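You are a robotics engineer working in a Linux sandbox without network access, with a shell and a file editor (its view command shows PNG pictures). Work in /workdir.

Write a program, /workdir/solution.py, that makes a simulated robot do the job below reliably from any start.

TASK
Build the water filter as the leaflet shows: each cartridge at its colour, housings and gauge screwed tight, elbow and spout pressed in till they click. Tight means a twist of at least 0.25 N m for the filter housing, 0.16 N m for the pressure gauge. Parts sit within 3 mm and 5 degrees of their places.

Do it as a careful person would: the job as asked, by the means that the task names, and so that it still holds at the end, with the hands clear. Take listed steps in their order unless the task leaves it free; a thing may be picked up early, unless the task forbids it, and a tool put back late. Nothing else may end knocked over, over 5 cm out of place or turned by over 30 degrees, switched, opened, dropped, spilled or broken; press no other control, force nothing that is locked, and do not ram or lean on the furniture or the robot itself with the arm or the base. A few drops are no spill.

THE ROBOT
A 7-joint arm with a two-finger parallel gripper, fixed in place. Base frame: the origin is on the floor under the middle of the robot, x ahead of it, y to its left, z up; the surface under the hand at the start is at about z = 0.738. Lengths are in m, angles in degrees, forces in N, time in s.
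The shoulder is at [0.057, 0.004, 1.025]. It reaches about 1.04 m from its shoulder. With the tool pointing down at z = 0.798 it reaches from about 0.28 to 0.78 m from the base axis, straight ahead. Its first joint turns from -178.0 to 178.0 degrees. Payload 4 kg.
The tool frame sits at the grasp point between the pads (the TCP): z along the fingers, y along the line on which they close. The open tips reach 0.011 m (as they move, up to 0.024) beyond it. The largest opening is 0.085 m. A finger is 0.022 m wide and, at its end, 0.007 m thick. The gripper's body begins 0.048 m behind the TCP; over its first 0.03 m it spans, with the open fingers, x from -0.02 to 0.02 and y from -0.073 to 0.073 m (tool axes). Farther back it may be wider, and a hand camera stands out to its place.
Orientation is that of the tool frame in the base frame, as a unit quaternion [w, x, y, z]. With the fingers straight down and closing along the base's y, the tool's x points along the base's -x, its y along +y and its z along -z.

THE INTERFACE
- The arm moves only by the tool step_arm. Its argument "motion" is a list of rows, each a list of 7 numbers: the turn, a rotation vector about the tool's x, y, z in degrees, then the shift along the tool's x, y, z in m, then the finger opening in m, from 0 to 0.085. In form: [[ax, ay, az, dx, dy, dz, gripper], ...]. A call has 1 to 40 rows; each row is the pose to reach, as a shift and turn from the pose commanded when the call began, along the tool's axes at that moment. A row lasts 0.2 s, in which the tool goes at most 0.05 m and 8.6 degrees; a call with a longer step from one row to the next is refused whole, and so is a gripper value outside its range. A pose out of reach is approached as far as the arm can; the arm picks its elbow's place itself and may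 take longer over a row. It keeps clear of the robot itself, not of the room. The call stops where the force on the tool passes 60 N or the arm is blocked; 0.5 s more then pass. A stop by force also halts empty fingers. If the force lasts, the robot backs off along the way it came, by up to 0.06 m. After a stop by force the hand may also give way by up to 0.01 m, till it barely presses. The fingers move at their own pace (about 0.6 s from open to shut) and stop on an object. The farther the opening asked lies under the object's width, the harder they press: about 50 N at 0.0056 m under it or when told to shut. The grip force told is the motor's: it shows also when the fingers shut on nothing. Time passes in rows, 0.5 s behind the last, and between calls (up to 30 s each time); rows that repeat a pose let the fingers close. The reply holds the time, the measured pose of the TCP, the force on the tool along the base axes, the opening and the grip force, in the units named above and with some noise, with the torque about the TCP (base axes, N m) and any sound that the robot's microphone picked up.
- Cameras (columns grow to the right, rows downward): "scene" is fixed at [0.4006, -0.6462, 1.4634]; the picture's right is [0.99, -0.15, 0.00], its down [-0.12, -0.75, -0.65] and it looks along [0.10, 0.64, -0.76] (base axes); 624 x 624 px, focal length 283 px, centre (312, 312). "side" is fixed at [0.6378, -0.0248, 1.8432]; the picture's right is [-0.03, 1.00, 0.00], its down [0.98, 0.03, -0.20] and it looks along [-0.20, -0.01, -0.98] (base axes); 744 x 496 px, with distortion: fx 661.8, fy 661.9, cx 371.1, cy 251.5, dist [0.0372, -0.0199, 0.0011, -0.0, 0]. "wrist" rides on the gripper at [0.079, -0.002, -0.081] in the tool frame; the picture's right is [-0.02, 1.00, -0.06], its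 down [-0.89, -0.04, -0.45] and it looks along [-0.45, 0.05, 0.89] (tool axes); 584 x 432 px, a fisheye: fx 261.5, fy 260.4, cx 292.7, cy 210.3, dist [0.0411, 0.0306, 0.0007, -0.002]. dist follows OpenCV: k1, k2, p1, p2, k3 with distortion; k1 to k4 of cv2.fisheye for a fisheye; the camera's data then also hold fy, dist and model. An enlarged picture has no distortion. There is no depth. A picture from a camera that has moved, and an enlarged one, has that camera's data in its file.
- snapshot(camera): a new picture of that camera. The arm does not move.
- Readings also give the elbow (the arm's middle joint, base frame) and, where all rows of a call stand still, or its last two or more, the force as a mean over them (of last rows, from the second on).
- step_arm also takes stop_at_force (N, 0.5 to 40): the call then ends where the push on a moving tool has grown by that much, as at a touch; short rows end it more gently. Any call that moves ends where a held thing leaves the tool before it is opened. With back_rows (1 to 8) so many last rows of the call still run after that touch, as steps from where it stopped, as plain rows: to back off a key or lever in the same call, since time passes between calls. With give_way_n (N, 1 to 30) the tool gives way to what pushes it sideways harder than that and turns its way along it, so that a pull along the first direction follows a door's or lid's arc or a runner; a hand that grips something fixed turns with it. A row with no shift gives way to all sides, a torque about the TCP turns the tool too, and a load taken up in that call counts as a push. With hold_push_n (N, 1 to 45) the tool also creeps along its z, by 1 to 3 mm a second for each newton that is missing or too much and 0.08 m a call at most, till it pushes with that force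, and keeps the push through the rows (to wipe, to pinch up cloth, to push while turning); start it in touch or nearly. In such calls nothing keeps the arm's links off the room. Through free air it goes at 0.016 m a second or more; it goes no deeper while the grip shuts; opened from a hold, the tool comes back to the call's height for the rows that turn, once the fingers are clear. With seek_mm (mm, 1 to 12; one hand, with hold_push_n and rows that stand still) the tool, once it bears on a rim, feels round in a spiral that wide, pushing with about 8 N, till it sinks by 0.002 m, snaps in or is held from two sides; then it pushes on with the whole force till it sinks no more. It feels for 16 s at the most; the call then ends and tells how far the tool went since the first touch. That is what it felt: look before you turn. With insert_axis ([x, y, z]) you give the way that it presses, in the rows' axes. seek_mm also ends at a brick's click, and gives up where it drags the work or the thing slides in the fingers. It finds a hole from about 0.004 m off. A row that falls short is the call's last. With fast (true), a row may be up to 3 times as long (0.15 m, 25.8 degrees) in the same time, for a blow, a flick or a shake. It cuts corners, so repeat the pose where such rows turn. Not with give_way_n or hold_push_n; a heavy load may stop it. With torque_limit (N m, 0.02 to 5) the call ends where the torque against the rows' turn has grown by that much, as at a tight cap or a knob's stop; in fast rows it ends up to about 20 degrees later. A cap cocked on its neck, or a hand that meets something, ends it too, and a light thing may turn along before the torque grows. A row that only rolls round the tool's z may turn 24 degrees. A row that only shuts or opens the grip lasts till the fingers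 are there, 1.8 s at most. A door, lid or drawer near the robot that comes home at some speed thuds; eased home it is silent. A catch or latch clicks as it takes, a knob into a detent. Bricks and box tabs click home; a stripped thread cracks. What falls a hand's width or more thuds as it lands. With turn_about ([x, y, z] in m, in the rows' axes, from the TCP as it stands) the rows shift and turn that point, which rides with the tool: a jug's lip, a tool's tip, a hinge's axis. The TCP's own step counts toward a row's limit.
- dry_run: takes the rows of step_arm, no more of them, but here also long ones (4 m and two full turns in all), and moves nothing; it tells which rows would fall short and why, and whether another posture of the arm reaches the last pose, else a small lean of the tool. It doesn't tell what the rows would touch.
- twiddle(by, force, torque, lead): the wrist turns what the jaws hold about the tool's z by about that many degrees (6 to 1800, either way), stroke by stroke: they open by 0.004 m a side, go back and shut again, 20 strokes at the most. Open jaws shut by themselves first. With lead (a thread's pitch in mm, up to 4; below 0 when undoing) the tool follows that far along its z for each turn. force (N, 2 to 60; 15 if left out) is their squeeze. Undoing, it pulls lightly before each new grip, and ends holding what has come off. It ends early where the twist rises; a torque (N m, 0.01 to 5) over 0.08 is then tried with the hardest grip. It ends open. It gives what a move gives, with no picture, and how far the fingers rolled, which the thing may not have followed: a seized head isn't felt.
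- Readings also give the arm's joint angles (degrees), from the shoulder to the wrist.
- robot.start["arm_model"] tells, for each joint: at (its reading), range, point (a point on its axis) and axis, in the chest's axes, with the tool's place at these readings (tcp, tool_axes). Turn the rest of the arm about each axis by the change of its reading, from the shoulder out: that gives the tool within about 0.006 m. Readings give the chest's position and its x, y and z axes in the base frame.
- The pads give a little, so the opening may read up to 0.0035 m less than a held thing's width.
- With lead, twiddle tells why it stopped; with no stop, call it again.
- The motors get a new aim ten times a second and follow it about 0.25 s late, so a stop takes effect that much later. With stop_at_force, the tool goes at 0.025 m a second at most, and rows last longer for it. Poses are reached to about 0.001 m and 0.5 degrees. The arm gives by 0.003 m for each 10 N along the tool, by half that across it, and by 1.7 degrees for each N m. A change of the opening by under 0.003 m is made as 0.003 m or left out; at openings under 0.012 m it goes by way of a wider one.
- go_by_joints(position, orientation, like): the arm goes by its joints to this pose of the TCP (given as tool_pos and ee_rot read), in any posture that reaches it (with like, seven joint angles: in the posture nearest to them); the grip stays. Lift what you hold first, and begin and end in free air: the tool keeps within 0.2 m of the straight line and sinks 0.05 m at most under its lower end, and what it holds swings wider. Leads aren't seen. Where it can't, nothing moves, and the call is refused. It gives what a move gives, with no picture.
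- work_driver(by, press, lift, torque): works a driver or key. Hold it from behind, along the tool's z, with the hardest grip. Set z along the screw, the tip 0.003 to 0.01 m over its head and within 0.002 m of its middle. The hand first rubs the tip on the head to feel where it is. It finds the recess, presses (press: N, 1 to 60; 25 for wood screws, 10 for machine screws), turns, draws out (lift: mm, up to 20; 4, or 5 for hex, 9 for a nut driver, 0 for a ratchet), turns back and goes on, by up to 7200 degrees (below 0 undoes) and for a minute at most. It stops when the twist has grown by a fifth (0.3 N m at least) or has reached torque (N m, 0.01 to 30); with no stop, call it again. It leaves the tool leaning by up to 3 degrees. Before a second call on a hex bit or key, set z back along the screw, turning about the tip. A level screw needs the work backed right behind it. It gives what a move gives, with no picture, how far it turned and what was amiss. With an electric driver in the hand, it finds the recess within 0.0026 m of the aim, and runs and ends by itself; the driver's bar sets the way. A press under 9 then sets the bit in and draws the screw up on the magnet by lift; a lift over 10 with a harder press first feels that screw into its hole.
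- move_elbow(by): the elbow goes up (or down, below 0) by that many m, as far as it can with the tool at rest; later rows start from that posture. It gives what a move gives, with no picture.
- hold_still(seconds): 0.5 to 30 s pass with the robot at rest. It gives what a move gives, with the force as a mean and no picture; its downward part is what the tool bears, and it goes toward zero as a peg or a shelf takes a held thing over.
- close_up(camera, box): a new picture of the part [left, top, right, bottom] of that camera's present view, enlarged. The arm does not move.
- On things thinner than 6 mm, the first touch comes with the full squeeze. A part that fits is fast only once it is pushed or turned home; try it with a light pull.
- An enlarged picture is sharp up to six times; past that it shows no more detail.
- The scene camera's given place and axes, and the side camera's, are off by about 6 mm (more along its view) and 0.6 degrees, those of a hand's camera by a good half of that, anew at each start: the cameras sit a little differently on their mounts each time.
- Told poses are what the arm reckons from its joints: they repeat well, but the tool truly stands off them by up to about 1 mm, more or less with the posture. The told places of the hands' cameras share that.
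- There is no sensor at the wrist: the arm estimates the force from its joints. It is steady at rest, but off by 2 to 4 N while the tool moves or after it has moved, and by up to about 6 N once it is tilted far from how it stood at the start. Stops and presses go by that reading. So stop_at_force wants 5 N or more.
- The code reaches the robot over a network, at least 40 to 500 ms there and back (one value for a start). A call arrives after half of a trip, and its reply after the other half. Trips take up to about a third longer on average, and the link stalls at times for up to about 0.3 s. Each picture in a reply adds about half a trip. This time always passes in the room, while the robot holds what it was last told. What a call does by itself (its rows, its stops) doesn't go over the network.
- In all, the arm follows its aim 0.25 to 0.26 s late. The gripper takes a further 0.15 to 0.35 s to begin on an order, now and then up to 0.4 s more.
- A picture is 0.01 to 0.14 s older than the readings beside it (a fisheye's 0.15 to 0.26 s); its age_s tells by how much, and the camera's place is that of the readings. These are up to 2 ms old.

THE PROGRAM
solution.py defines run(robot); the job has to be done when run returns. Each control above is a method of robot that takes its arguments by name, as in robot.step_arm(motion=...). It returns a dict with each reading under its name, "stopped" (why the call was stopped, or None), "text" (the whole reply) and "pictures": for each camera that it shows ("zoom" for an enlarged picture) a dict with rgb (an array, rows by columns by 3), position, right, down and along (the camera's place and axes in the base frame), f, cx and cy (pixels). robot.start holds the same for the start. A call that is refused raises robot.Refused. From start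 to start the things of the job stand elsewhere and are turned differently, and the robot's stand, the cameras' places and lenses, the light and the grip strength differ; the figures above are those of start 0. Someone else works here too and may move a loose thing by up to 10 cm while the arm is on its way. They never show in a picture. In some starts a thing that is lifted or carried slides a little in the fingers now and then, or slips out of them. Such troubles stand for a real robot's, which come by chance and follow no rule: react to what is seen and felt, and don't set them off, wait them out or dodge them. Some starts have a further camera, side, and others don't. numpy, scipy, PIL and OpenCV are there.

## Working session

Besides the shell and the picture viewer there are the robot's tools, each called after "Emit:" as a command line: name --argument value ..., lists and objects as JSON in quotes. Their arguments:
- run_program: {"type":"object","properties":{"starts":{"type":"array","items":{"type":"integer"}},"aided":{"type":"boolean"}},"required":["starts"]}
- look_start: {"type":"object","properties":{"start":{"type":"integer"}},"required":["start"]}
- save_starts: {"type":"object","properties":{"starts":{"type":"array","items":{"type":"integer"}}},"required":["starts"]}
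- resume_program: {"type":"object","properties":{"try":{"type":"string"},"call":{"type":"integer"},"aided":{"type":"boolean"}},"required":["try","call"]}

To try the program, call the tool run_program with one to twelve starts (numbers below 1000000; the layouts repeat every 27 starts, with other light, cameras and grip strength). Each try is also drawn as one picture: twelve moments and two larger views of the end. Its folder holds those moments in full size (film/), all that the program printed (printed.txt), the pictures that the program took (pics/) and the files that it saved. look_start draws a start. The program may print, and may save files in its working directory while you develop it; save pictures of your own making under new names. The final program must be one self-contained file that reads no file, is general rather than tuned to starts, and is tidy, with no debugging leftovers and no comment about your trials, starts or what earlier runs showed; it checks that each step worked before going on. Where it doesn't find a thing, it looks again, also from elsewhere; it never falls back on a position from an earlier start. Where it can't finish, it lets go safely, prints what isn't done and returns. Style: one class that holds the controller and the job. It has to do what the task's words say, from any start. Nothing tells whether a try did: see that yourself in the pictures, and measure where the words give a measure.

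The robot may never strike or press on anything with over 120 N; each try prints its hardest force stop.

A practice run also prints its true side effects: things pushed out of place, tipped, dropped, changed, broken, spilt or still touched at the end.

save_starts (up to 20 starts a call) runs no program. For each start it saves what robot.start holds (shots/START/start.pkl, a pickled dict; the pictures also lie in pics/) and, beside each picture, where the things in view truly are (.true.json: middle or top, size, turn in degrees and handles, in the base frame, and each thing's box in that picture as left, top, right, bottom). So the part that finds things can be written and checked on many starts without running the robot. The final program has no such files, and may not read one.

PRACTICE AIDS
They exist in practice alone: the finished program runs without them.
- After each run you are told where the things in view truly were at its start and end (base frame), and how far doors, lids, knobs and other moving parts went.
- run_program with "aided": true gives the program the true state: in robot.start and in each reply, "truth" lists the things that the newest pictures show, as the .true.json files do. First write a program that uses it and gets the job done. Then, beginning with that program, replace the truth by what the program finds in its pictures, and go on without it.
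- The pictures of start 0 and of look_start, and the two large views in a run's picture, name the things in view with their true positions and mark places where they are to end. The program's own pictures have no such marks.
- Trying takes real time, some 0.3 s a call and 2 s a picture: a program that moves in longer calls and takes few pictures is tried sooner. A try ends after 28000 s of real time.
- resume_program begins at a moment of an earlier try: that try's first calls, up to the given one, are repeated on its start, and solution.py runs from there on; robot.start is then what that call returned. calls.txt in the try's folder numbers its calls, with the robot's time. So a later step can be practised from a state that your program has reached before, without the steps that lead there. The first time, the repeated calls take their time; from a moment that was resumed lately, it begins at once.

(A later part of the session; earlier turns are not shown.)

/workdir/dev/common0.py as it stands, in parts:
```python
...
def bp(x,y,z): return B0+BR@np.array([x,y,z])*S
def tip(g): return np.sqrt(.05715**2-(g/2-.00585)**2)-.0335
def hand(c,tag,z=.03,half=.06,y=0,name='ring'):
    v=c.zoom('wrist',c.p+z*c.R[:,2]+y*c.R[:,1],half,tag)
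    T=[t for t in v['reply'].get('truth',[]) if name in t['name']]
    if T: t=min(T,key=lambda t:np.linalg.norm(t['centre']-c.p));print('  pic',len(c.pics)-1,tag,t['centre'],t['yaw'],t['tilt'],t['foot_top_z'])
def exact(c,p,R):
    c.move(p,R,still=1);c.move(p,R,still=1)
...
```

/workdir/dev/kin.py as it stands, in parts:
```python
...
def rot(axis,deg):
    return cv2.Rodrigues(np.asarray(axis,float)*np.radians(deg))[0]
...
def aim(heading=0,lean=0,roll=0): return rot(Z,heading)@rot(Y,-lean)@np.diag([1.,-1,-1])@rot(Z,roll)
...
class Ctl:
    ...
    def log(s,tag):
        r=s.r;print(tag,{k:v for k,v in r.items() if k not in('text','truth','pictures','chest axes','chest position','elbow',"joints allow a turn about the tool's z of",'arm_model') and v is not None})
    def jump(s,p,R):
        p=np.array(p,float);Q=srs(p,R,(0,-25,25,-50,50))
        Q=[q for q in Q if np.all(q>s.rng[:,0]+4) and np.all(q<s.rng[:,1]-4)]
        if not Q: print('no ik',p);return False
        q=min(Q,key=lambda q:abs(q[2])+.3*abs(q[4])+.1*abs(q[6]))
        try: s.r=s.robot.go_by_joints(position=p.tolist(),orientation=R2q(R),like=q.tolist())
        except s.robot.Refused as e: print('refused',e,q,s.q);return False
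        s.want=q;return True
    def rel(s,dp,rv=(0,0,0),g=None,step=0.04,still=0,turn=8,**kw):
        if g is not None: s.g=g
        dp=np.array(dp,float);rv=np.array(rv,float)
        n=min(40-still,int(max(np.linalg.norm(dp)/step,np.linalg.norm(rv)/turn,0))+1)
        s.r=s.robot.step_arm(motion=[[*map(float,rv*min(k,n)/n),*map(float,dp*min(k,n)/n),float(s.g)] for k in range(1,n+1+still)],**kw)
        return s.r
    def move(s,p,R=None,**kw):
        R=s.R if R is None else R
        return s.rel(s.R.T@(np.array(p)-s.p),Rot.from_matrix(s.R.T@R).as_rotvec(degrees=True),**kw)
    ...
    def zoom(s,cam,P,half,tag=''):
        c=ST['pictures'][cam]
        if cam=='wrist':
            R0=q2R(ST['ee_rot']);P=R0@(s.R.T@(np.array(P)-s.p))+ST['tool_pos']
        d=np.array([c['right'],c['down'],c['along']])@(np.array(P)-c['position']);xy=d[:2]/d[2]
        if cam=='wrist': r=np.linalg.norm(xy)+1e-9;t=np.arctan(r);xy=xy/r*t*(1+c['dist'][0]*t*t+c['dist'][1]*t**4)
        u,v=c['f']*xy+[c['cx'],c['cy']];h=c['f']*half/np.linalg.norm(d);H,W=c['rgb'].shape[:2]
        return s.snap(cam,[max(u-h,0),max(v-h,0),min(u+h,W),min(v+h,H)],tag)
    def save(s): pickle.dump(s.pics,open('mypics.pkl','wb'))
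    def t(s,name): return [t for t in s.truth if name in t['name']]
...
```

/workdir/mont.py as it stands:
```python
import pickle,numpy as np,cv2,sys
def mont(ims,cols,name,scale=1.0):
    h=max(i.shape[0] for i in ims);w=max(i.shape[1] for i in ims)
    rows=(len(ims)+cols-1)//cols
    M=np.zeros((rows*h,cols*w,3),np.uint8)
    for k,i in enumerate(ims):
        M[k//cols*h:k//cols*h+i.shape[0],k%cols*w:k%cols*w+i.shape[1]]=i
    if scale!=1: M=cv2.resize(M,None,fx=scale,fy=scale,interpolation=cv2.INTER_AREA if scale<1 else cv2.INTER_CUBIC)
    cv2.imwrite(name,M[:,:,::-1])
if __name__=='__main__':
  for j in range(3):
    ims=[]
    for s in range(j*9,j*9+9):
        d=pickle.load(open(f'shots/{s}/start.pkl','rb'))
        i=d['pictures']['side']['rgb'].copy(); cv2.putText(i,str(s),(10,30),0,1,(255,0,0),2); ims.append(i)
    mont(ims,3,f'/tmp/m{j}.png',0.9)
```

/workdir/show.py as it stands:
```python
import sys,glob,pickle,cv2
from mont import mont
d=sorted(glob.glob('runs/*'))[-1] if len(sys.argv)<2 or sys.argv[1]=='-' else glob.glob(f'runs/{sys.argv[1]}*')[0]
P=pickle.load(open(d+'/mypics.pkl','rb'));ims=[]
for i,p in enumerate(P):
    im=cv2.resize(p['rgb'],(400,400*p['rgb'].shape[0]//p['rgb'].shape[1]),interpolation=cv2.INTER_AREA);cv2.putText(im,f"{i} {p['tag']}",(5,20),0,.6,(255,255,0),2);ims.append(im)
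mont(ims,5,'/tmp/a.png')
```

```bash
cd /workdir && cut -c1-600 $(ls -d runs/* | tail -1)/printed.txt | head -32; python3 show.py
```

```text
at 23.3 [0.4774, -0.4613, 0.7644] F [0.9, 0.8, 0.8] T [0.1, 0.18, 0.08] g 0.0356 0.0 
  pic 0 at [0.481, -0.473, 0.745] 135.0 90 [0.734, 0.757]
grip 25.0 [0.4773, -0.4613, 0.7643] F [0.86, 0.89, 0.78] T [0.08, 0.19, 0.09] g 0.0176 49.1 
  pic 1 lift [0.482, -0.473, 0.946] 135.0 90 [0.934, 0.958]
lift 26.7 [0.4774, -0.4606, 0.9649] F [-0.7, -1.0, 0.4] T [0.26, 0.12, -0.08] g 0.0176 49.7 
  pic 2 hover [0.355, 0.026, 0.812] 160.0 6 [0.789, 0.835]
down 39.5 [0.334, 0.0124, 0.8166] F [0.5, 0.0, 1.7] T [-0.37, 0.13, 0.03] g 0.0172 49.8 {'stopped': 'stopped in row 4: the force on the tool changed by as much as was asked; the commanded pose now lies on the ro'}
tip z 51.94811800610376
  pic 3 in [0.355, 0.026, 0.809] 160.0 6 [0.786, 0.832]
  pic 4 left [0.353, 0.033, 0.797] -156.0 0 [0.775, 0.819]
grip 54.4 [0.4947, -0.3922, 0.7851] F [-0.4, 0.08, 1.64] T [-0.01, 0.01, 0.08] g 0.0388 48.9 
  pic 5 hover [0.415, 0.002, 0.811] 96.0 0 [0.791, 0.83]
down 66.4 [0.4141, 0.0017, 0.8279] F [1.0, 0.1, 1.5] T [0.13, 0.28, 0.19] g 0.0388 49.2 {'stopped': 'stopped in row 9: the force on the tool changed by as much as was asked; the commanded pose now lies on the ro'}
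bottom z 44.28222807710009
twiddle 89.5 [0.4145, 0.0018, 0.8271] F [1.45, 1.25, 1.04] T [-0.45, 0.34, 0.02] g 0.0576 0.2 {'fingers rolled': 360.0, 'strokes': 3}
[]
bottom z 43.46839287872774 [  36.5   33.7   51.2  122.6  -40.    42.2 -139. ]
  pic 7 tw [0.415, 0.002, 0.799] 97.0 0 [0.779, 0.818]
twiddle 123.7 [0.4146, 0.0016, 0.8264] F [0.45, 0.51, 1.18] T [-0.03, 0.03, 0.01] g 0.0576 0.0 {'fingers rolled': 360.0, 'strokes': 3}
[]
bottom z 42.75628708015203 [  37.1   34.4   52.4  122.3  -40.7   43.3 -138.6]
  pic 8 tw [0.415, 0.002, 0.797] 97.0 0 [0.778, 0.816]
twiddle 163.1 [0.4147, 0.0013, 0.8265] F [-0.49, 0.01, 1.07] T [-0.18, 0.02, 0.08] g 0.0576 0.2 {'stopped': 'the twist at the wrist rose to the torque asked for', 'fingers rolled': 230.0, 'strokes': 4}
[]
bottom z 42.85801647994856 [ 17.9  27.7  23.9 121.4 -18.9  35.1 -58.1]
  pic 9 tw [0.414, 0.002, 0.796] -152.0 0 [0.777, 0.816]
twiddle 175.6 [0.4145, 0.0019, 0.8268] F [1.09, -1.81, 1.16] T [0.16, 0.21, 0.05] g 0.0576 0.0 {'stopped': 'the twist at the wrist rose to the torque asked for', 'fingers rolled': 1.0, 'strokes': 2}
[]
bottom z 43.16320467933815 [ 18.3  27.6  24.4 121.6 -19.4  35.1 -59.6]
  pic 10 tw [0.414, 0.002, 0.796] -151.0 0 [0.777, 0.816]
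grip 200.7 [0.591, -0.3528, 0.8755] F [0.38, 0.1, 0.92] T [-0.13, 0.15, 0.12] g 0.036 16.4 
  pic 11 grip [0.609, -0.376, 0.822] 12.0 9 [0.741, 0.903]
```

View /tmp/a.png

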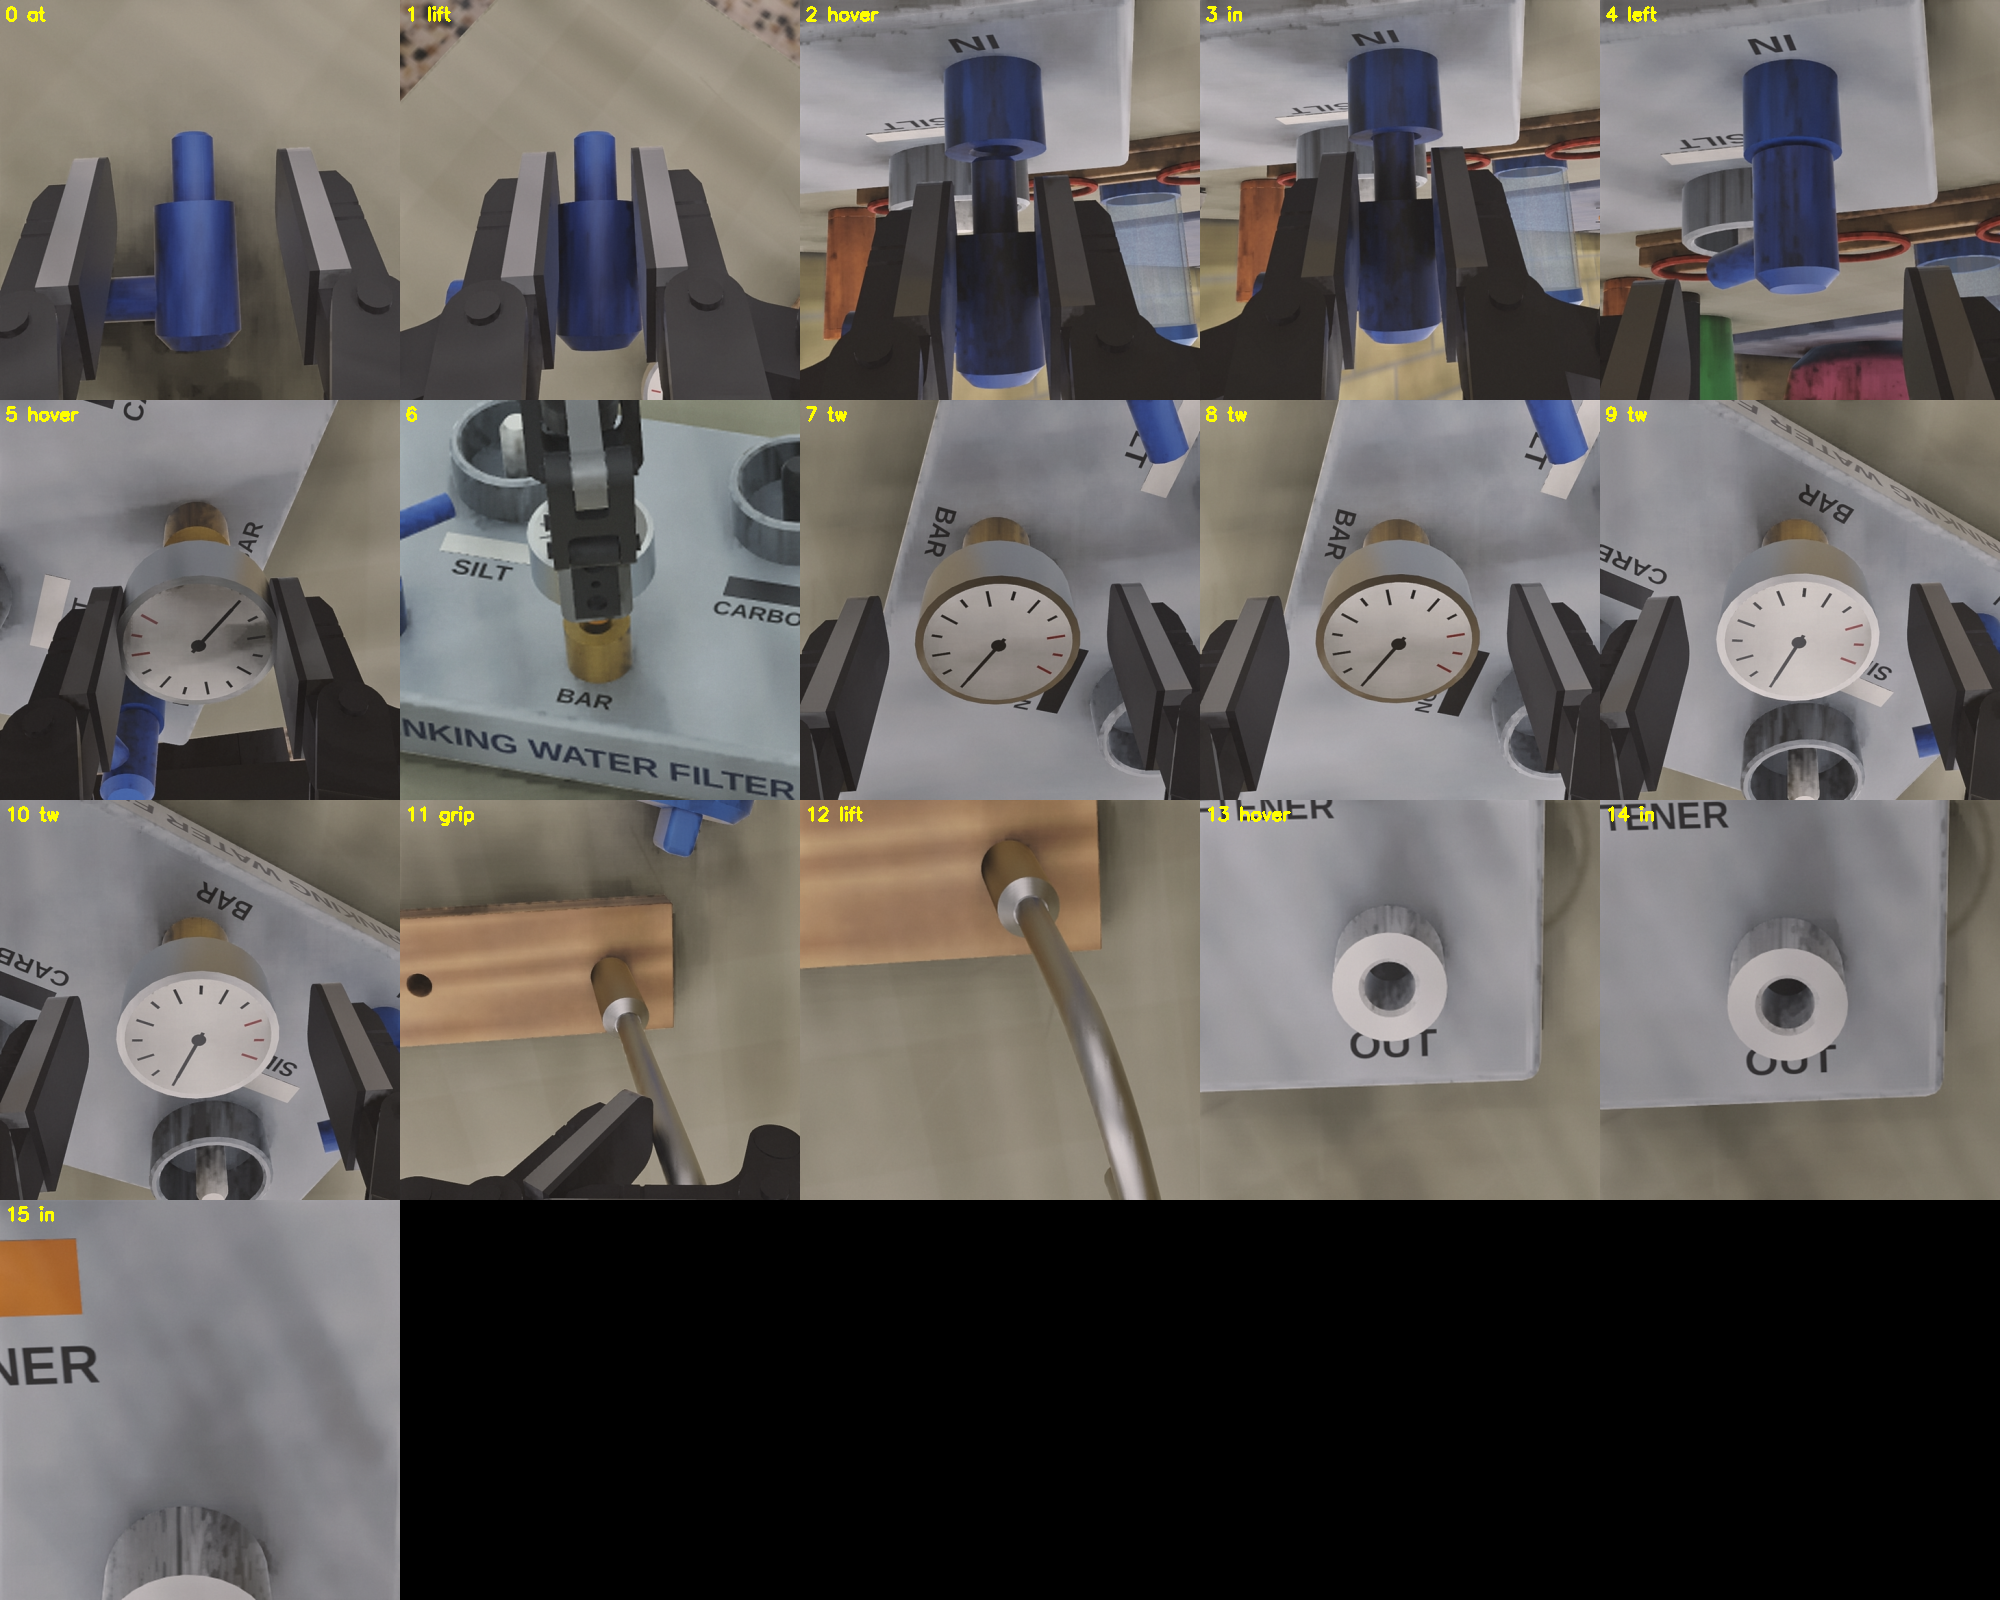

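```bash
cd /workdir && sed -n 40,56p runs/013_start0/calls.txt; ls runs/013_start0/film; python3 -c "
import cv2,glob,pickle,numpy as np,sys
sys.path.append('dev')
from kin import *
from mont import mont
ims=[cv2.imread(f)[:,:,::-1] for f in sorted(glob.glob('runs/013_start0/film/*'))[-4:]]
mont([i[0:400,150:500] for i in ims],4,'/tmp/a.png',1.4)
P=pickle.load(open('runs/013_start0/mypics.pkl','rb'))
for i in (2,3): print(P[i]['p'],Rot.from_matrix(aim(60,45,180).T@P[i]['R']).as_rotvec(degrees=True))
for i in (11,12): print(P[i]['p'],Rot.from_matrix((rot(Z,-2.2)@rot(X,4)@aim(90)).T@P[i]['R']).as_rotvec(degrees=True))
for p in P: print([(t['centre'],t['tilt']) for t in p['reply']['truth'] if 'spout' in t['name']])
"
```

```text
40 123.9 s close_up
41 163.1 s twiddle
42 163.3 s close_up
43 175.6 s twiddle
44 175.8 s close_up
45 177.1 s step_arm
46 179.1 s step_arm
47 180.4 s step_arm
48 191.2 s go_by_joints
49 193.9 s step_arm
50 195.0 s step_arm
51 200.7 s step_arm
52 200.9 s close_up
53 202.6 s step_arm
54 202.8 s close_up
55 205.3 s step_arm
56 206.6 s step_arm
00_0s.png
01_17s.png
02_22s.png
03_39s.png
04_45s.png
05_61s.png
06_66s.png
07_124s.png
08_163s.png
09_191s.png
10_203s.png
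11_224s.png
[0.3343 0.0126 0.8196] [-0.11852276 -0.03639018  0.20558643]
[0.334  0.0124 0.8166] [-0.14055115 -0.07440925  0.15279887]
[ 0.591  -0.3528  0.8755] [-0.16577435  0.2991551   0.14571039]
[ 0.5902 -0.3614  0.9952] [-0.08325805  0.37855082  0.14858812]
[([0.608, -0.375, 0.822], 9)]
[([0.608, -0.375, 0.822], 9)]
[([0.608, -0.375, 0.822], 9)]
[([0.608, -0.375, 0.822], 9)]
[([0.608, -0.375, 0.822], 9)]
[([0.608, -0.375, 0.822], 9)]
[([0.608, -0.375, 0.822], 9)]
[([0.608, -0.375, 0.822], 9)]
[([0.608, -0.375, 0.822], 9)]
[([0.608, -0.375, 0.822], 9)]
[([0.608, -0.375, 0.822], 9)]
[([0.609, -0.376, 0.822], 9)]
[([0.609, -0.376, 0.822], 9)]
[([0.609, -0.376, 0.822], 9)]
[([0.609, -0.376, 0.822], 9)]
[([0.609, -0.376, 0.822], 9)]
```

View /tmp/a.png

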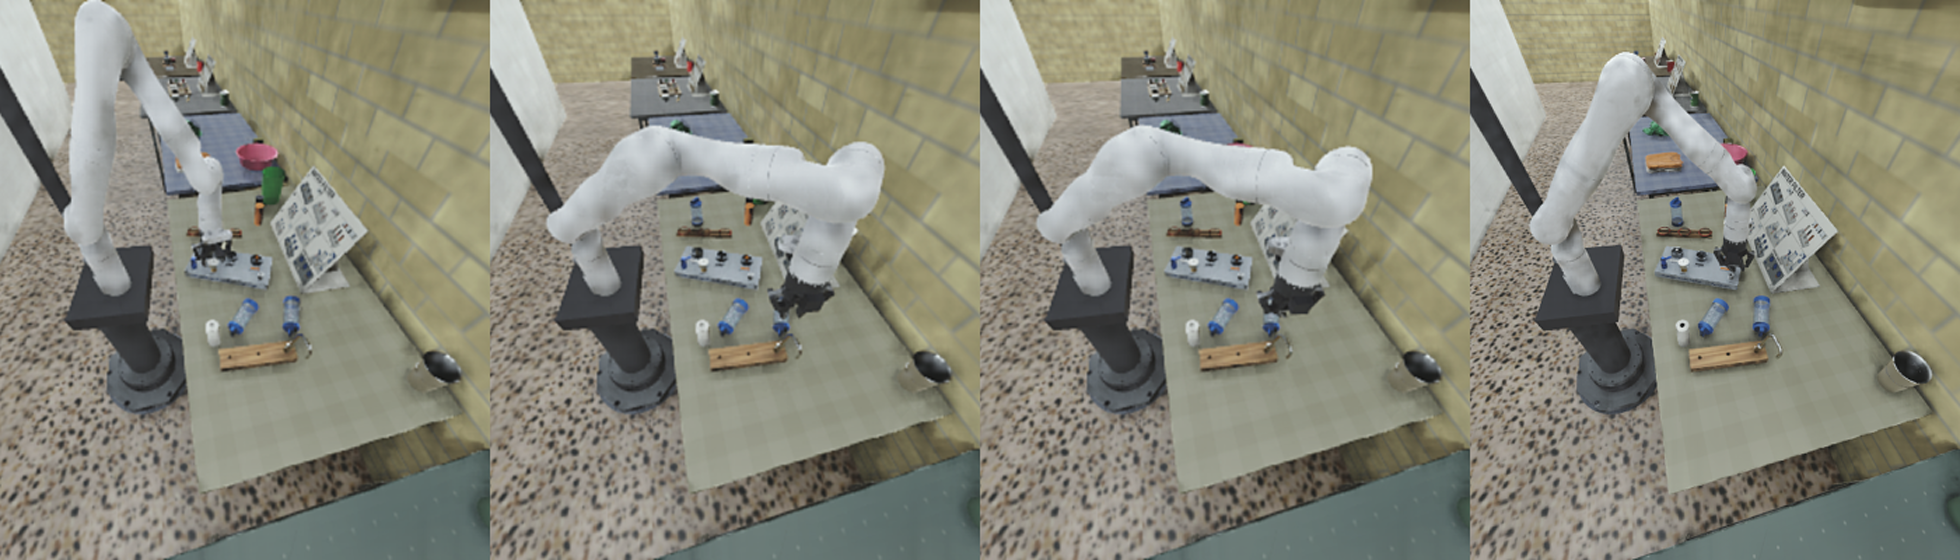

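```bash
cd /workdir
cat > dev/e9.py <<'E'
def run(robot):
    np.set_printoptions(precision=4,suppress=True,linewidth=150)
    c=Ctl(robot)
    def tx(): print({k:v for k,v in c.r.items() if k not in('time_s','tool_pos','ee_rot','force','mean force','torque','finger_gap','grip_force','joint angles','text','truth','pictures','chest axes','chest position','elbow',"joints allow a turn about the tool's z of")})
    try:
        c.move([.4,0,1.15]);c.jump([.4,0,1.15],aim(0))
        Rs=rot(Z,-2.2)@rot(X,4);O=np.array([.5919,-.3404,.7458]);R=Rs@aim(90);P=O+Rs@[0,-2*S,112*S+tip(.009)]
        c.g=.03;c.rel([0,0,0]);c.jump(P-R[:,2]*.12,R);exact(c,P,R);c.rel([0,0,0],g=0);c.log('grip');hand(c,'grip',.08,.07,name='spout');c.rel([0,0,-.12]);c.log('lift');hand(c,'lift',.11,.04,name='spout')
        o=R.T@(O-P);R=BR@aim(90);P=bp(128,-45.2,55)-R@o
        c.move(P+[0,0,.06],R);exact(c,P,R);hand(c,'hover',.125,.035,name='spout');z=c.p[2];c.zoom('scene',bp(128,-45,100),.1)
        c.move(P-[0,0,.025],R,step=.002,stop_at_force=6);c.log('down');print('tip z',55+(c.p[2]-z)/S);hand(c,'in',.115,.035,name='spout')
        c.rel([0,0,0],still=8,hold_push_n=20,seek_mm=4);c.log('seek');tx();print('tip z',55+(c.p[2]-z)/S);hand(c,'in',.115,.035,name='spout')
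        for f in (15,30,40):
            c.rel([0,0,.012],step=.001,stop_at_force=f);c.log('push');print('tip z',55+(c.p[2]-z)/S)
        hand(c,'in',.115,.035,name='spout')
        c.rel([0,0,0],g=.03);c.rel([0,0,-.1]);hand(c,'left',.17,.08,name='spout');c.zoom('scene',bp(128,-45,100),.1)
        up=rot(Z,45.6)@X;O=np.array([.4582,-.4808,.7472]);R=aim(45.6+180,45)
        P=O+up*11*S-R[:,2]*tip(.018)+[0,0,.0003]
        c.g=.036;c.rel([0,0,0]);c.jump(P-R[:,2]*.04+[0,0,.2],R);c.move(P-R[:,2]*.04,R);exact(c,P-R[:,2]*.02,R);exact(c,P,R);c.log('at')
        c.rel([0,0,0],g=0);c.log('grip');c.move(c.p+[0,0,.2]);hand(c,'lift',.02,.04,name='elbow');c.log('lift')
        o=R.T@(O-P)
        R=aim(60,45,180);P=bp(-128,-45.2,55)-R@o
        c.jump(P+[0,0,.15],R);c.move(P+[0,0,.01],R);exact(c,P,R);hand(c,'hover',.03,.04,name='elbow');z=c.p[2];print(P,c.p)
        c.move(P-[0,0,.012],R,step=.002,stop_at_force=6);c.log('down');print('tip z',55+(c.p[2]-z)/S);hand(c,'in',.02,.04,name='elbow')
        c.rel([0,0,0],g=.036);c.rel([0,0,-.04]);hand(c,'left',.06,.04,name='elbow');c.move(c.p+[0,0,.12])
        yaw=[t['yaw'] for t in c.pics[-1]['reply']['truth'] if 'elbow' in t['name']][0]
        R=aim(yaw+180);P=bp(-128,-45.2,37.6+22)+[0,0,tip(.018)]
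        c.jump(P+[0,0,.1],R);c.move(P+[0,0,.03],R);exact(c,P,R);c.rel([0,0,0],g=0);c.log('grip');hand(c,'top',.02,.04,name='elbow');z=c.p[2]
        c.rel([0,0,0],[0,0,(yaw+20.2+180)%360-180],turn=20);c.log('turned');hand(c,'turned',.02,.04,name='elbow')
        for i in range(16):
            c.rel([0,0,.001],still=2);c.log('push')
            if c.r['force'][2]>48: break
        hand(c,'pressed',.02,.04,name='elbow')
        c.rel([0,0,-.001*i],step=.002,still=2);c.log('back')
        for i in range(4): c.rel([0,0,-.001],still=2);c.log('pull')
        c.rel([0,0,0],g=.036);c.rel([0,0,-.06]);hand(c,'left',.08,.04,name='elbow');c.zoom('scene',bp(-128,-45,60),.06)
    finally: c.save()
E
cat dev/kin.py dev/common0.py dev/e9.py > solution.py
```

```text
(no output)
```

Emit:
run_program --starts '[0]' --aided true

```text
start 0: the program ran to its end; ended at 152 s after 82 calls; force stops 0; side effects: none; picture: runs/014_start0/film.png
truly, at the start (base frame, m): filter base middle [0.476, 0.026, 0.767], turned -20.0 degrees; sealing ring middle [0.348, 0.266, 0.757], turned 108.0 degrees; white cartridge middle [0.389, -0.271, 0.787], turned -59.0 degrees; sealing ring middle [0.436, 0.247, 0.757], turned 91.0 degrees; black cartridge middle [0.66, 0.372, 0.787], turned -175.0 degrees; sealing ring middle [0.526, 0.233, 0.757], turned 61.0 degrees; orange cartridge middle [0.645, 0.305, 0.787], turned 153.0 degrees; filter housing middle [0.412, 0.338, 0.802], turned -134.0 degrees; filter housing middle [0.484, -0.216, 0.765], turned -129.0 degrees; filter housing middle [0.644, -0.232, 0.765], turned -108.0 degrees; pressure gauge middle [0.495, -0.392, 0.757], turned -14.0 degrees; inlet elbow middle [0.481, -0.473, 0.745], turned 135.0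 degrees; swan-neck spout middle [0.591, -0.371, 0.823], turned -2.0 degrees; fitting block middle [0.508, -0.339, 0.751], turned -92.0 degrees; leaflet middle [0.804, 0.086, 0.871], turned -88.0 degrees; seal rest middle [0.436, 0.249, 0.746], turned -100.0 degrees
truly, at the end (base frame, m): filter base middle [0.476, 0.027, 0.767], turned -20.0 degrees; sealing ring middle [0.348, 0.266, 0.757], turned 108.0 degrees; white cartridge middle [0.389, -0.271, 0.787], turned -59.0 degrees; sealing ring middle [0.436, 0.247, 0.757], turned 91.0 degrees; black cartridge middle [0.66, 0.372, 0.787], turned -175.0 degrees; sealing ring middle [0.526, 0.233, 0.757], turned 61.0 degrees; orange cartridge middle [0.645, 0.305, 0.787], turned 153.0 degrees; filter housing middle [0.412, 0.338, 0.802], turned -134.0 degrees; filter housing middle [0.484, -0.216, 0.765], turned -129.0 degrees; filter housing middle [0.644, -0.232, 0.765], turned -108.0 degrees; pressure gauge middle [0.495, -0.392, 0.757], turned -14.0 degrees; inlet elbow middle [0.332, 0.033, 0.795], turned -19.0 degrees; swan-neck spout middle [0.57, -0.082, 0.85], turned -19.0 degrees; seal rest middle [0.436, 0.249, 0.746], turned -100.0 degrees; fitting block middle [0.508, -0.339, 0.751], turned -92.0 degrees
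1]
  pic 12 left [0.354, 0.029, 0.797] -174.0 0 [0.775, 0.819]
grip 114.2 [0.3431, 0.0286, 0.8202] F [0.21, -0.47, 0.93] T [-0.2, 0.11, -0.04] g 0.0176 50.1 
  pic 13 top [0.354, 0.03, 0.797] -173.0 1 [0.775, 0.819]
turned 117.1 [0.3425, 0.0284, 0.8206] F [-2.3, 0.1, 3.7] T [-0.04, 0.54, 0.02] g 0.0176 50.2 
  pic 14 turned [0.332, 0.032, 0.797] -19.0 1 [0.775, 0.819]
push 118.8 [0.3425, 0.0284, 0.8204] F [-2.41, 0.08, 3.28] T [-0.05, 0.48, 0.0] g 0.0176 49.5 
push 120.1 [0.3424, 0.0282, 0.8197] F [-3.63, 0.6, 6.17] T [-0.02, 0.43, 0.01] g 0.0176 49.6 
push 121.4 [0.3423, 0.0283, 0.8197] F [-2.35, 0.19, 7.49] T [-0.02, 0.41, 0.02] g 0.0176 49.5 
push 122.7 [0.3424, 0.0283, 0.8197] F [-4.18, 0.33, 10.79] T [-0.03, 0.46, 0.02] g 0.0176 49.7 
push 124.0 [0.3423, 0.0283, 0.8196] F [-3.17, -0.25, 13.44] T [-0.08, 0.44, 0.03] g 0.0176 50.0 
push 125.4 [0.3424, 0.0283, 0.8196] F [-4.95, -0.11, 16.69] T [-0.07, 0.48, 0.01] g 0.0176 49.8 
push 126.7 [0.3423, 0.0284, 0.8196] F [-3.91, -0.7, 19.25] T [-0.09, 0.44, 0.02] g 0.0176 49.7 
push 128.1 [0.3425, 0.0284, 0.8196] F [-5.68, -0.61, 22.5] T [-0.05, 0.53, 0.01] g 0.0176 49.0 
push 129.4 [0.3424, 0.0284, 0.8195] F [-4.6, -1.26, 25.09] T [-0.1, 0.48, 0.01] g 0.0176 49.3 
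push 130.8 [0.3425, 0.0285, 0.8195] F [-6.4, -1.1, 28.34] T [-0.12, 0.52, 0.02] g 0.0176 49.8 
push 132.1 [0.3425, 0.0285, 0.8195] F [-5.25, -1.76, 30.87] T [-0.12, 0.48, 0.02] g 0.0176 49.7 
push 133.4 [0.3425, 0.0286, 0.8194] F [-5.42, -2.06, 33.71] T [-0.14, 0.5, 0.01] g 0.0176 49.4 
push 134.8 [0.3425, 0.0286, 0.8194] F [-5.85, -2.41, 36.63] T [-0.11, 0.48, 0.02] g 0.0176 49.8 
push 136.1 [0.3425, 0.0286, 0.8193] F [-6.34, -2.77, 39.42] T [-0.14, 0.47, -0.01] g 0.0176 49.4 
push 137.4 [0.3428, 0.0285, 0.8191] F [-6.8, -3.02, 40.72] T [-0.19, 0.36, 0.02] g 0.0176 49.7 
push 138.7 [0.3429, 0.0284, 0.8189] F [-7.09, -2.96, 41.36] T [-0.17, 0.37, 0.02] g 0.0176 49.5 
  pic 15 pressed [0.332, 0.032, 0.795] -19.0 0 [0.773, 0.818]
back 142.6 [0.3429, 0.0282, 0.8191] F [-0.18, 0.37, 0.57] T [-0.15, 0.15, 0.24] g 0.0176 50.2 
pull 143.9 [0.3432, 0.0282, 0.8197] F [1.08, 0.79, -0.7] T [-0.2, 0.09, 0.22] g 0.0176 50.0 
pull 145.2 [0.3434, 0.0282, 0.8208] F [1.54, 0.29, -0.93] T [-0.16, 0.19, 0.2] g 0.0176 49.5 
pull 146.5 [0.3436, 0.0287, 0.8221] F [3.02, -0.06, -1.87] T [-0.07, 0.3, 0.2] g 0.0176 49.9 
pull 147.8 [0.3439, 0.0287, 0.8229] F [4.05, -0.48, -7.99] T [-0.01, 0.34, 0.11] g 0.0176 50.5 
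  pic 16 left [0.332, 0.033, 0.795] -19.0 0 [0.773, 0.818]
```

```bash
cd /workdir && cut -c1-600 $(ls -d runs/* | tail -1)/printed.txt | head -34; python3 show.py
```

```text
grip 22.0 [0.592, -0.3525, 0.8791] F [0.33, -0.05, 1.75] T [-0.06, 0.24, 0.06] g 0.0088 49.3 
  pic 0 grip [0.591, -0.372, 0.823] -3.0 4 [0.744, 0.903]
lift 23.8 [0.5914, -0.3602, 0.9989] F [-0.3, -0.6, 0.3] T [-0.02, 0.02, -0.05] g 0.0088 49.5 
  pic 1 lift [0.591, -0.379, 0.944] -3.0 4 [0.865, 1.023]
  pic 2 hover [0.57, -0.082, 0.872] -21.0 0 [0.794, 0.949]
down 32.9 [0.5783, -0.0607, 0.9059] F [-0.9, 0.5, 2.1] T [-0.31, 0.0, 0.11] g 0.0088 49.4 {'stopped': 'stopped in row 13: the force on the tool changed by as much as was asked; the commanded pose now lies on the r'}
tip z 35.06103763987797
  pic 4 in [0.57, -0.082, 0.852] -21.0 0 [0.774, 0.929]
seek 50.6 [0.5778, -0.0587, 0.9054] F [-1.03, -0.7, 8.58] T [-0.58, 0.2, 0.03] g 0.0088 49.2 {'the tool went since the first touch': [-0.0005, 0.0014, -0.0002]}
{'stopped': None, 'the tool went since the first touch': [-0.0005, 0.0014, -0.0002]}
tip z 34.55239064089521
  pic 5 in [0.571, -0.081, 0.852] -17.0 1 [0.774, 0.929]
push 54.2 [0.5779, -0.0603, 0.9041] F [0.5, -3.6, -0.8] T [-0.18, 0.35, 0.15] g 0.0088 49.7 {'stopped': 'stopped in row 13: the force on the tool changed by as much as was asked; the commanded pose now lies on the r', 'heard': 'snap'}
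tip z 33.22990844354021
push 57.5 [0.5779, -0.0604, 0.904] F [-3.2, -2.9, 18.8] T [-0.39, 0.69, 0.14] g 0.0088 49.4 
tip z 33.12817904374368
push 60.8 [0.5779, -0.0604, 0.904] F [-8.8, -2.4, 38.2] T [-0.35, 0.99, 0.16] g 0.0088 50.1 
tip z 33.12817904374368
  pic 6 in [0.57, -0.082, 0.85] -19.0 0 [0.773, 0.927]
  pic 7 left [0.57, -0.082, 0.85] -19.0 0 [0.773, 0.927]
at 83.3 [0.4774, -0.461, 0.7643] F [-0.3, 0.1, 0.8] T [0.12, 0.11, 0.01] g 0.0364 0.1 
grip 84.7 [0.4773, -0.461, 0.7643] F [-0.39, 0.25, 0.82] T [0.12, 0.11, 0.0] g 0.0176 49.6 
  pic 9 lift [0.481, -0.474, 0.944] 135.0 90 [0.933, 0.956]
lift 87.3 [0.4771, -0.4615, 0.9635] F [-1.0, -0.9, 1.9] T [0.32, -0.18, -0.02] g 0.0176 49.7 
  pic 10 hover [0.354, 0.024, 0.813] 158.0 1 [0.791, 0.836]
[0.3342 0.0135 0.8195] [0.3343 0.0132 0.8196]
down 101.0 [0.3342, 0.0132, 0.8153] F [2.6, 0.5, 1.5] T [-0.42, 0.43, 0.22] g 0.0176 49.9 {'stopped': 'stopped in row 5: the force on the tool changed by as much as was asked; the commanded pose now lies on the ro'}
tip z 50.625635808748754
  pic 11 in [0.353, 0.024, 0.809] 158.0 1 [0.787, 0.831]
  pic 12 left [0.354, 0.029, 0.797] -174.0 0 [0.775, 0.819]
grip 114.2 [0.3431, 0.0286, 0.8202] F [0.21, -0.47, 0.93] T [-0.2, 0.11, -0.04] g 0.0176 50.1 
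  pic 13 top [0.354, 0.03, 0.797] -173.0 1 [0.775, 0.819]
turned 117.1 [0.3425, 0.0284, 0.8206] F [-2.3, 0.1, 3.7] T [-0.04, 0.54, 0.02] g 0.0176 50.2 
  pic 14 turned [0.332, 0.032, 0.797] -19.0 1 [0.775, 0.819]
```

View /tmp/a.png

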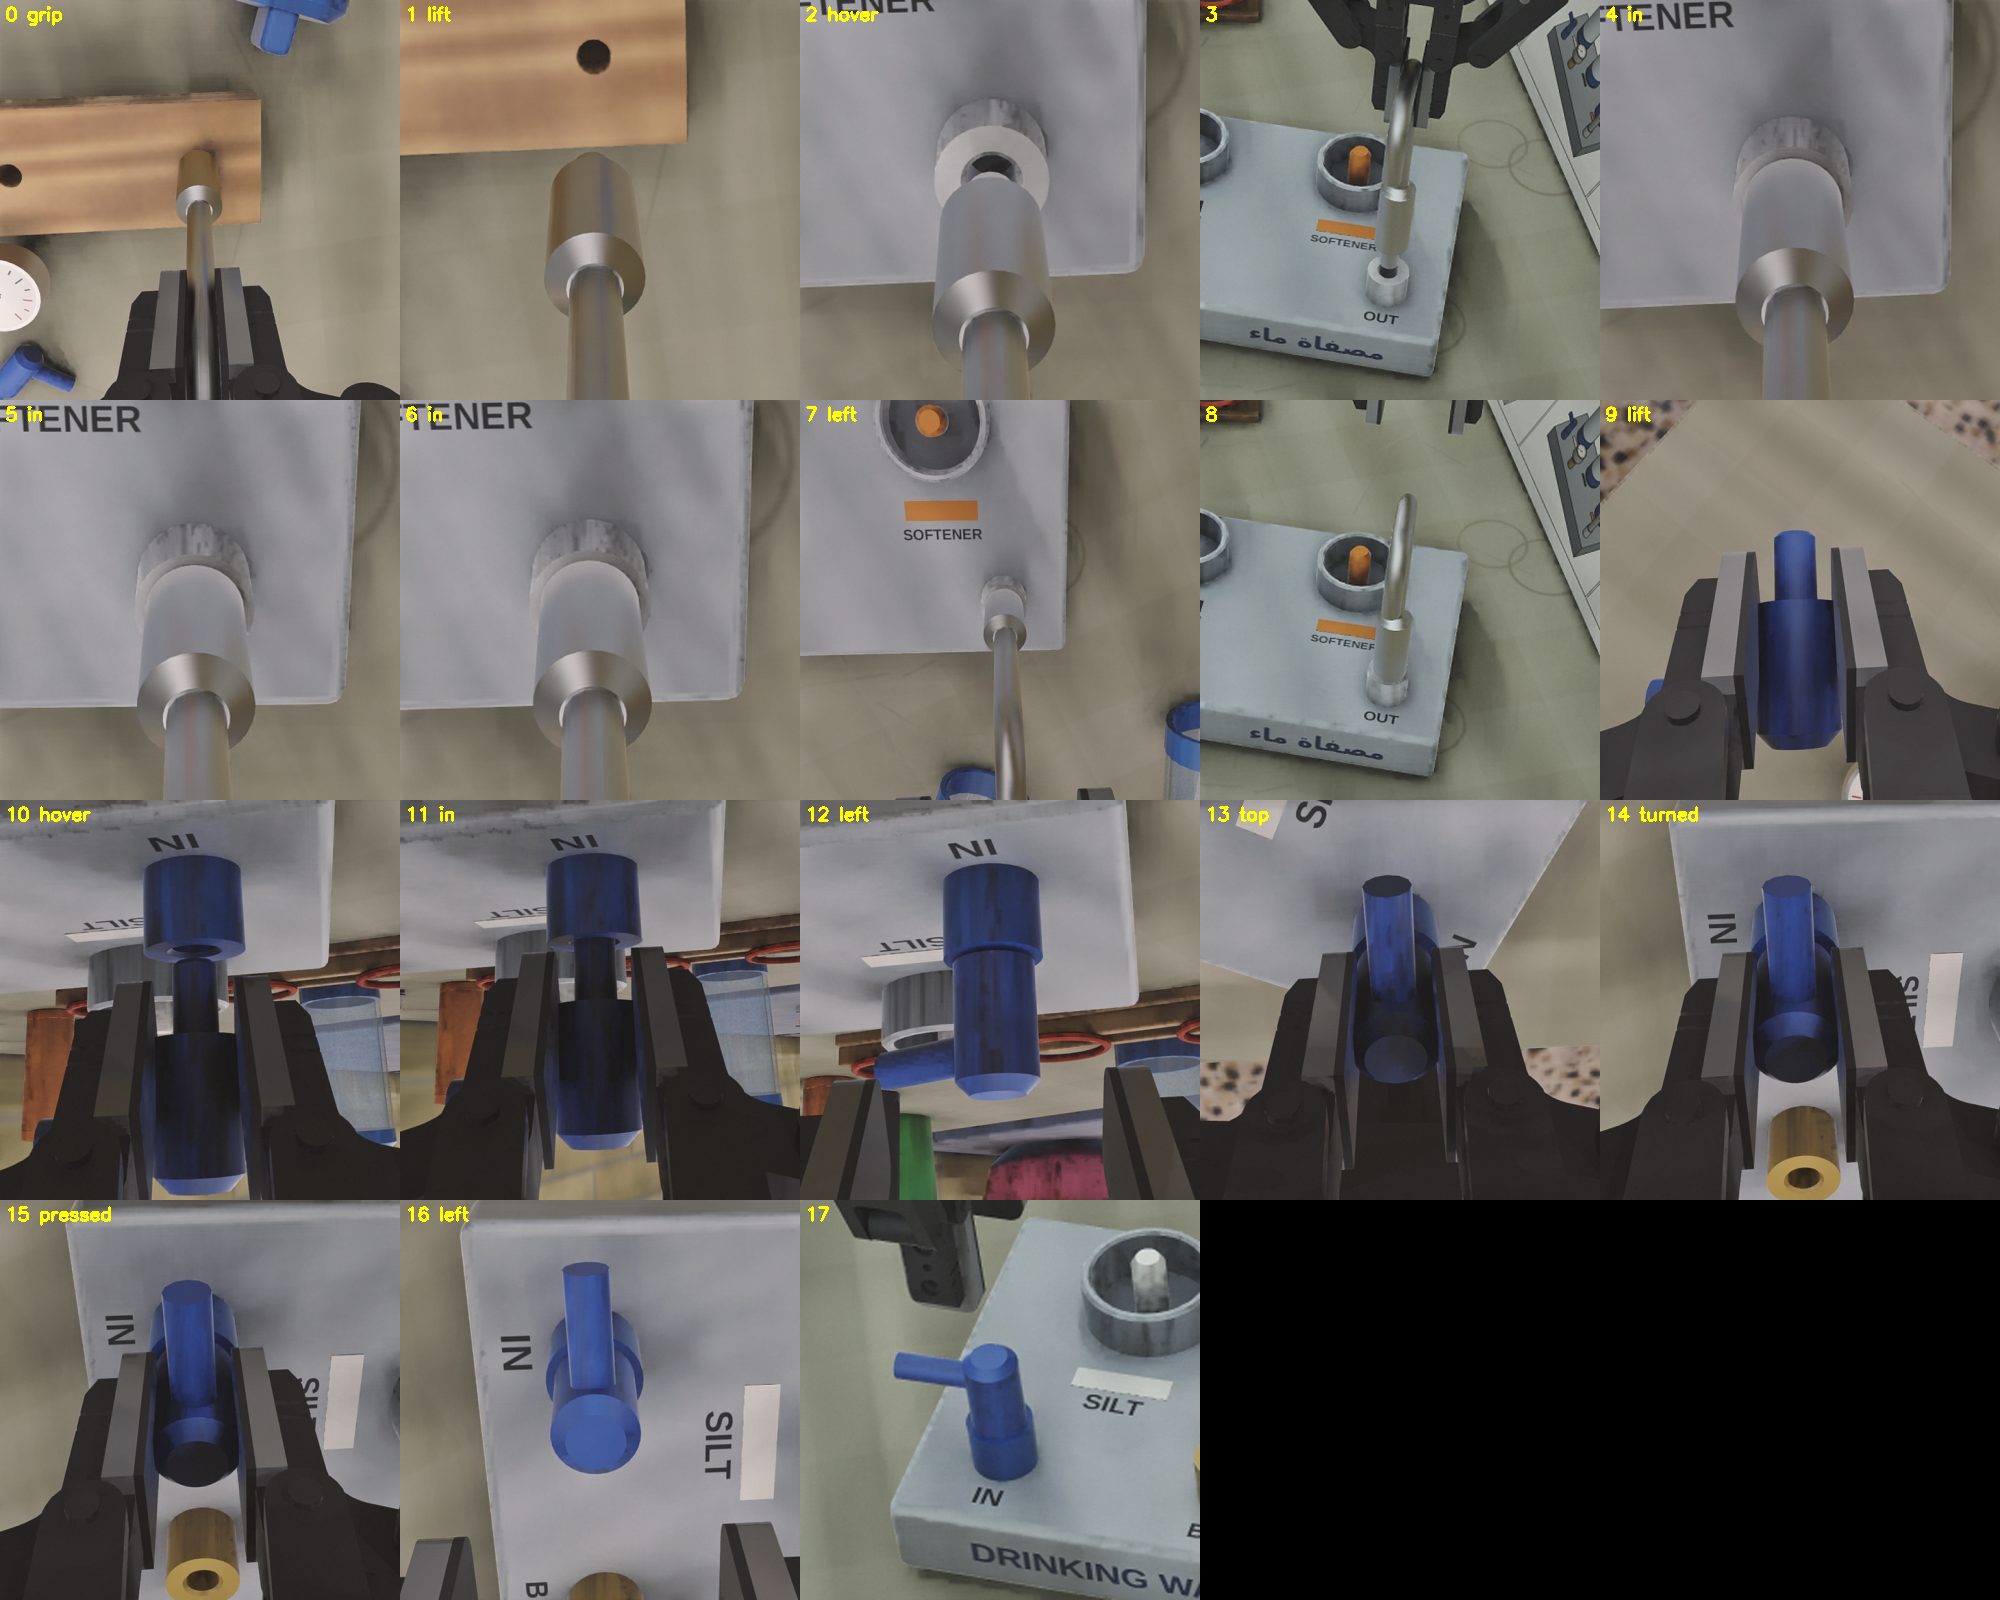

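```bash
cd /workdir && python3 -c "
import pickle
P=pickle.load(open('runs/014_start0/mypics.pkl','rb'))
for i,p in enumerate(P): print(i,{k:v for k,v in p['reply'].items() if k not in('truth',)})
" | cut -c1-300 | tail -5; grep -n -i "heard" runs/*/printed.txt | cut -c1-100; tail -30 runs/014_start0/calls.txt | tr '\n' ';'
```

```text
13 {'stopped': None, 'text': '3.24 times; it has an f, cx and cy of its own', '3.24 times; it has an f, cx and cy of its own': ''}
14 {'stopped': None, 'text': '3.24 times; it has an f, cx and cy of its own', '3.24 times; it has an f, cx and cy of its own': ''}
15 {'stopped': None, 'text': '3.24 times; it has an f, cx and cy of its own', '3.24 times; it has an f, cx and cy of its own': ''}
16 {'stopped': None, 'text': '4.83 times; it has an f, cx and cy of its own', '4.83 times; it has an f, cx and cy of its own': ''}
17 {'stopped': None, 'text': '16.00 times; it has an f, cx and cy of its own', '16.00 times; it has an f, cx and cy of its own': ''}
runs/014_start0/printed.txt:13:push 54.2 [0.5779, -0.0603, 0.9041] F [0.5, -3.6, -0.8] T [-0.18, 0.3
53 114.2 s step_arm;54 114.5 s close_up;55 117.1 s step_arm;56 117.3 s close_up;57 118.8 s step_arm;58 120.1 s step_arm;59 121.4 s step_arm;60 122.7 s step_arm;61 124.0 s step_arm;62 125.4 s step_arm;63 126.7 s step_arm;64 128.1 s step_arm;65 129.4 s step_arm;66 130.8 s step_arm;67 132.1 s step_arm;68 133.4 s step_arm;69 134.8 s step_arm;70 136.1 s step_arm;71 137.4 s step_arm;72 138.7 s step_arm;73 139.0 s close_up;74 142.6 s step_arm;75 143.9 s step_arm;76 145.2 s step_arm;77 146.5 s step_arm;78 147.8 s step_arm;79 150.4 s step_arm;80 151.5 s step_arm;81 151.8 s close_up;82 152.1 s close_up;
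```

```bash
cd /workdir && cat > dev/e10.py <<'E'
def run(robot):
    np.set_printoptions(precision=4,suppress=True,linewidth=150)
    c=Ctl(robot);c.g=0
    try:
        c.rel([0,0,.013],step=.001,still=2);c.log('push');n=13
        for i in range(12):
            c.rel([0,0,.001],still=2);c.log('push');n+=1
            if c.r['force'][2]>53 or c.r.get('heard'): break
        hand(c,'pressed',.02,.04,name='elbow');c.zoom('scene',bp(-128,-45,60),.05)
        c.rel([0,0,-.0003*c.r['force'][2]],step=.002,still=2);c.log('back')
        for i in range(7): c.rel([0,0,-.001],still=2);c.log('pull')
        hand(c,'pulled',.02,.04,name='elbow');hand(c,'pulled',.02,.04,name='base');c.zoom('scene',bp(-128,-45,60),.05)
        c.rel([0,0,.006],step=.002,still=2)
        c.rel([0,0,0],g=.036);c.rel([0,0,-.06]);hand(c,'left',.08,.04,name='elbow');c.zoom('scene',bp(-128,-45,60),.05)
    finally: c.save()
E
cat dev/kin.py dev/common0.py dev/e10.py > solution.py
```

```text
(no output)
```

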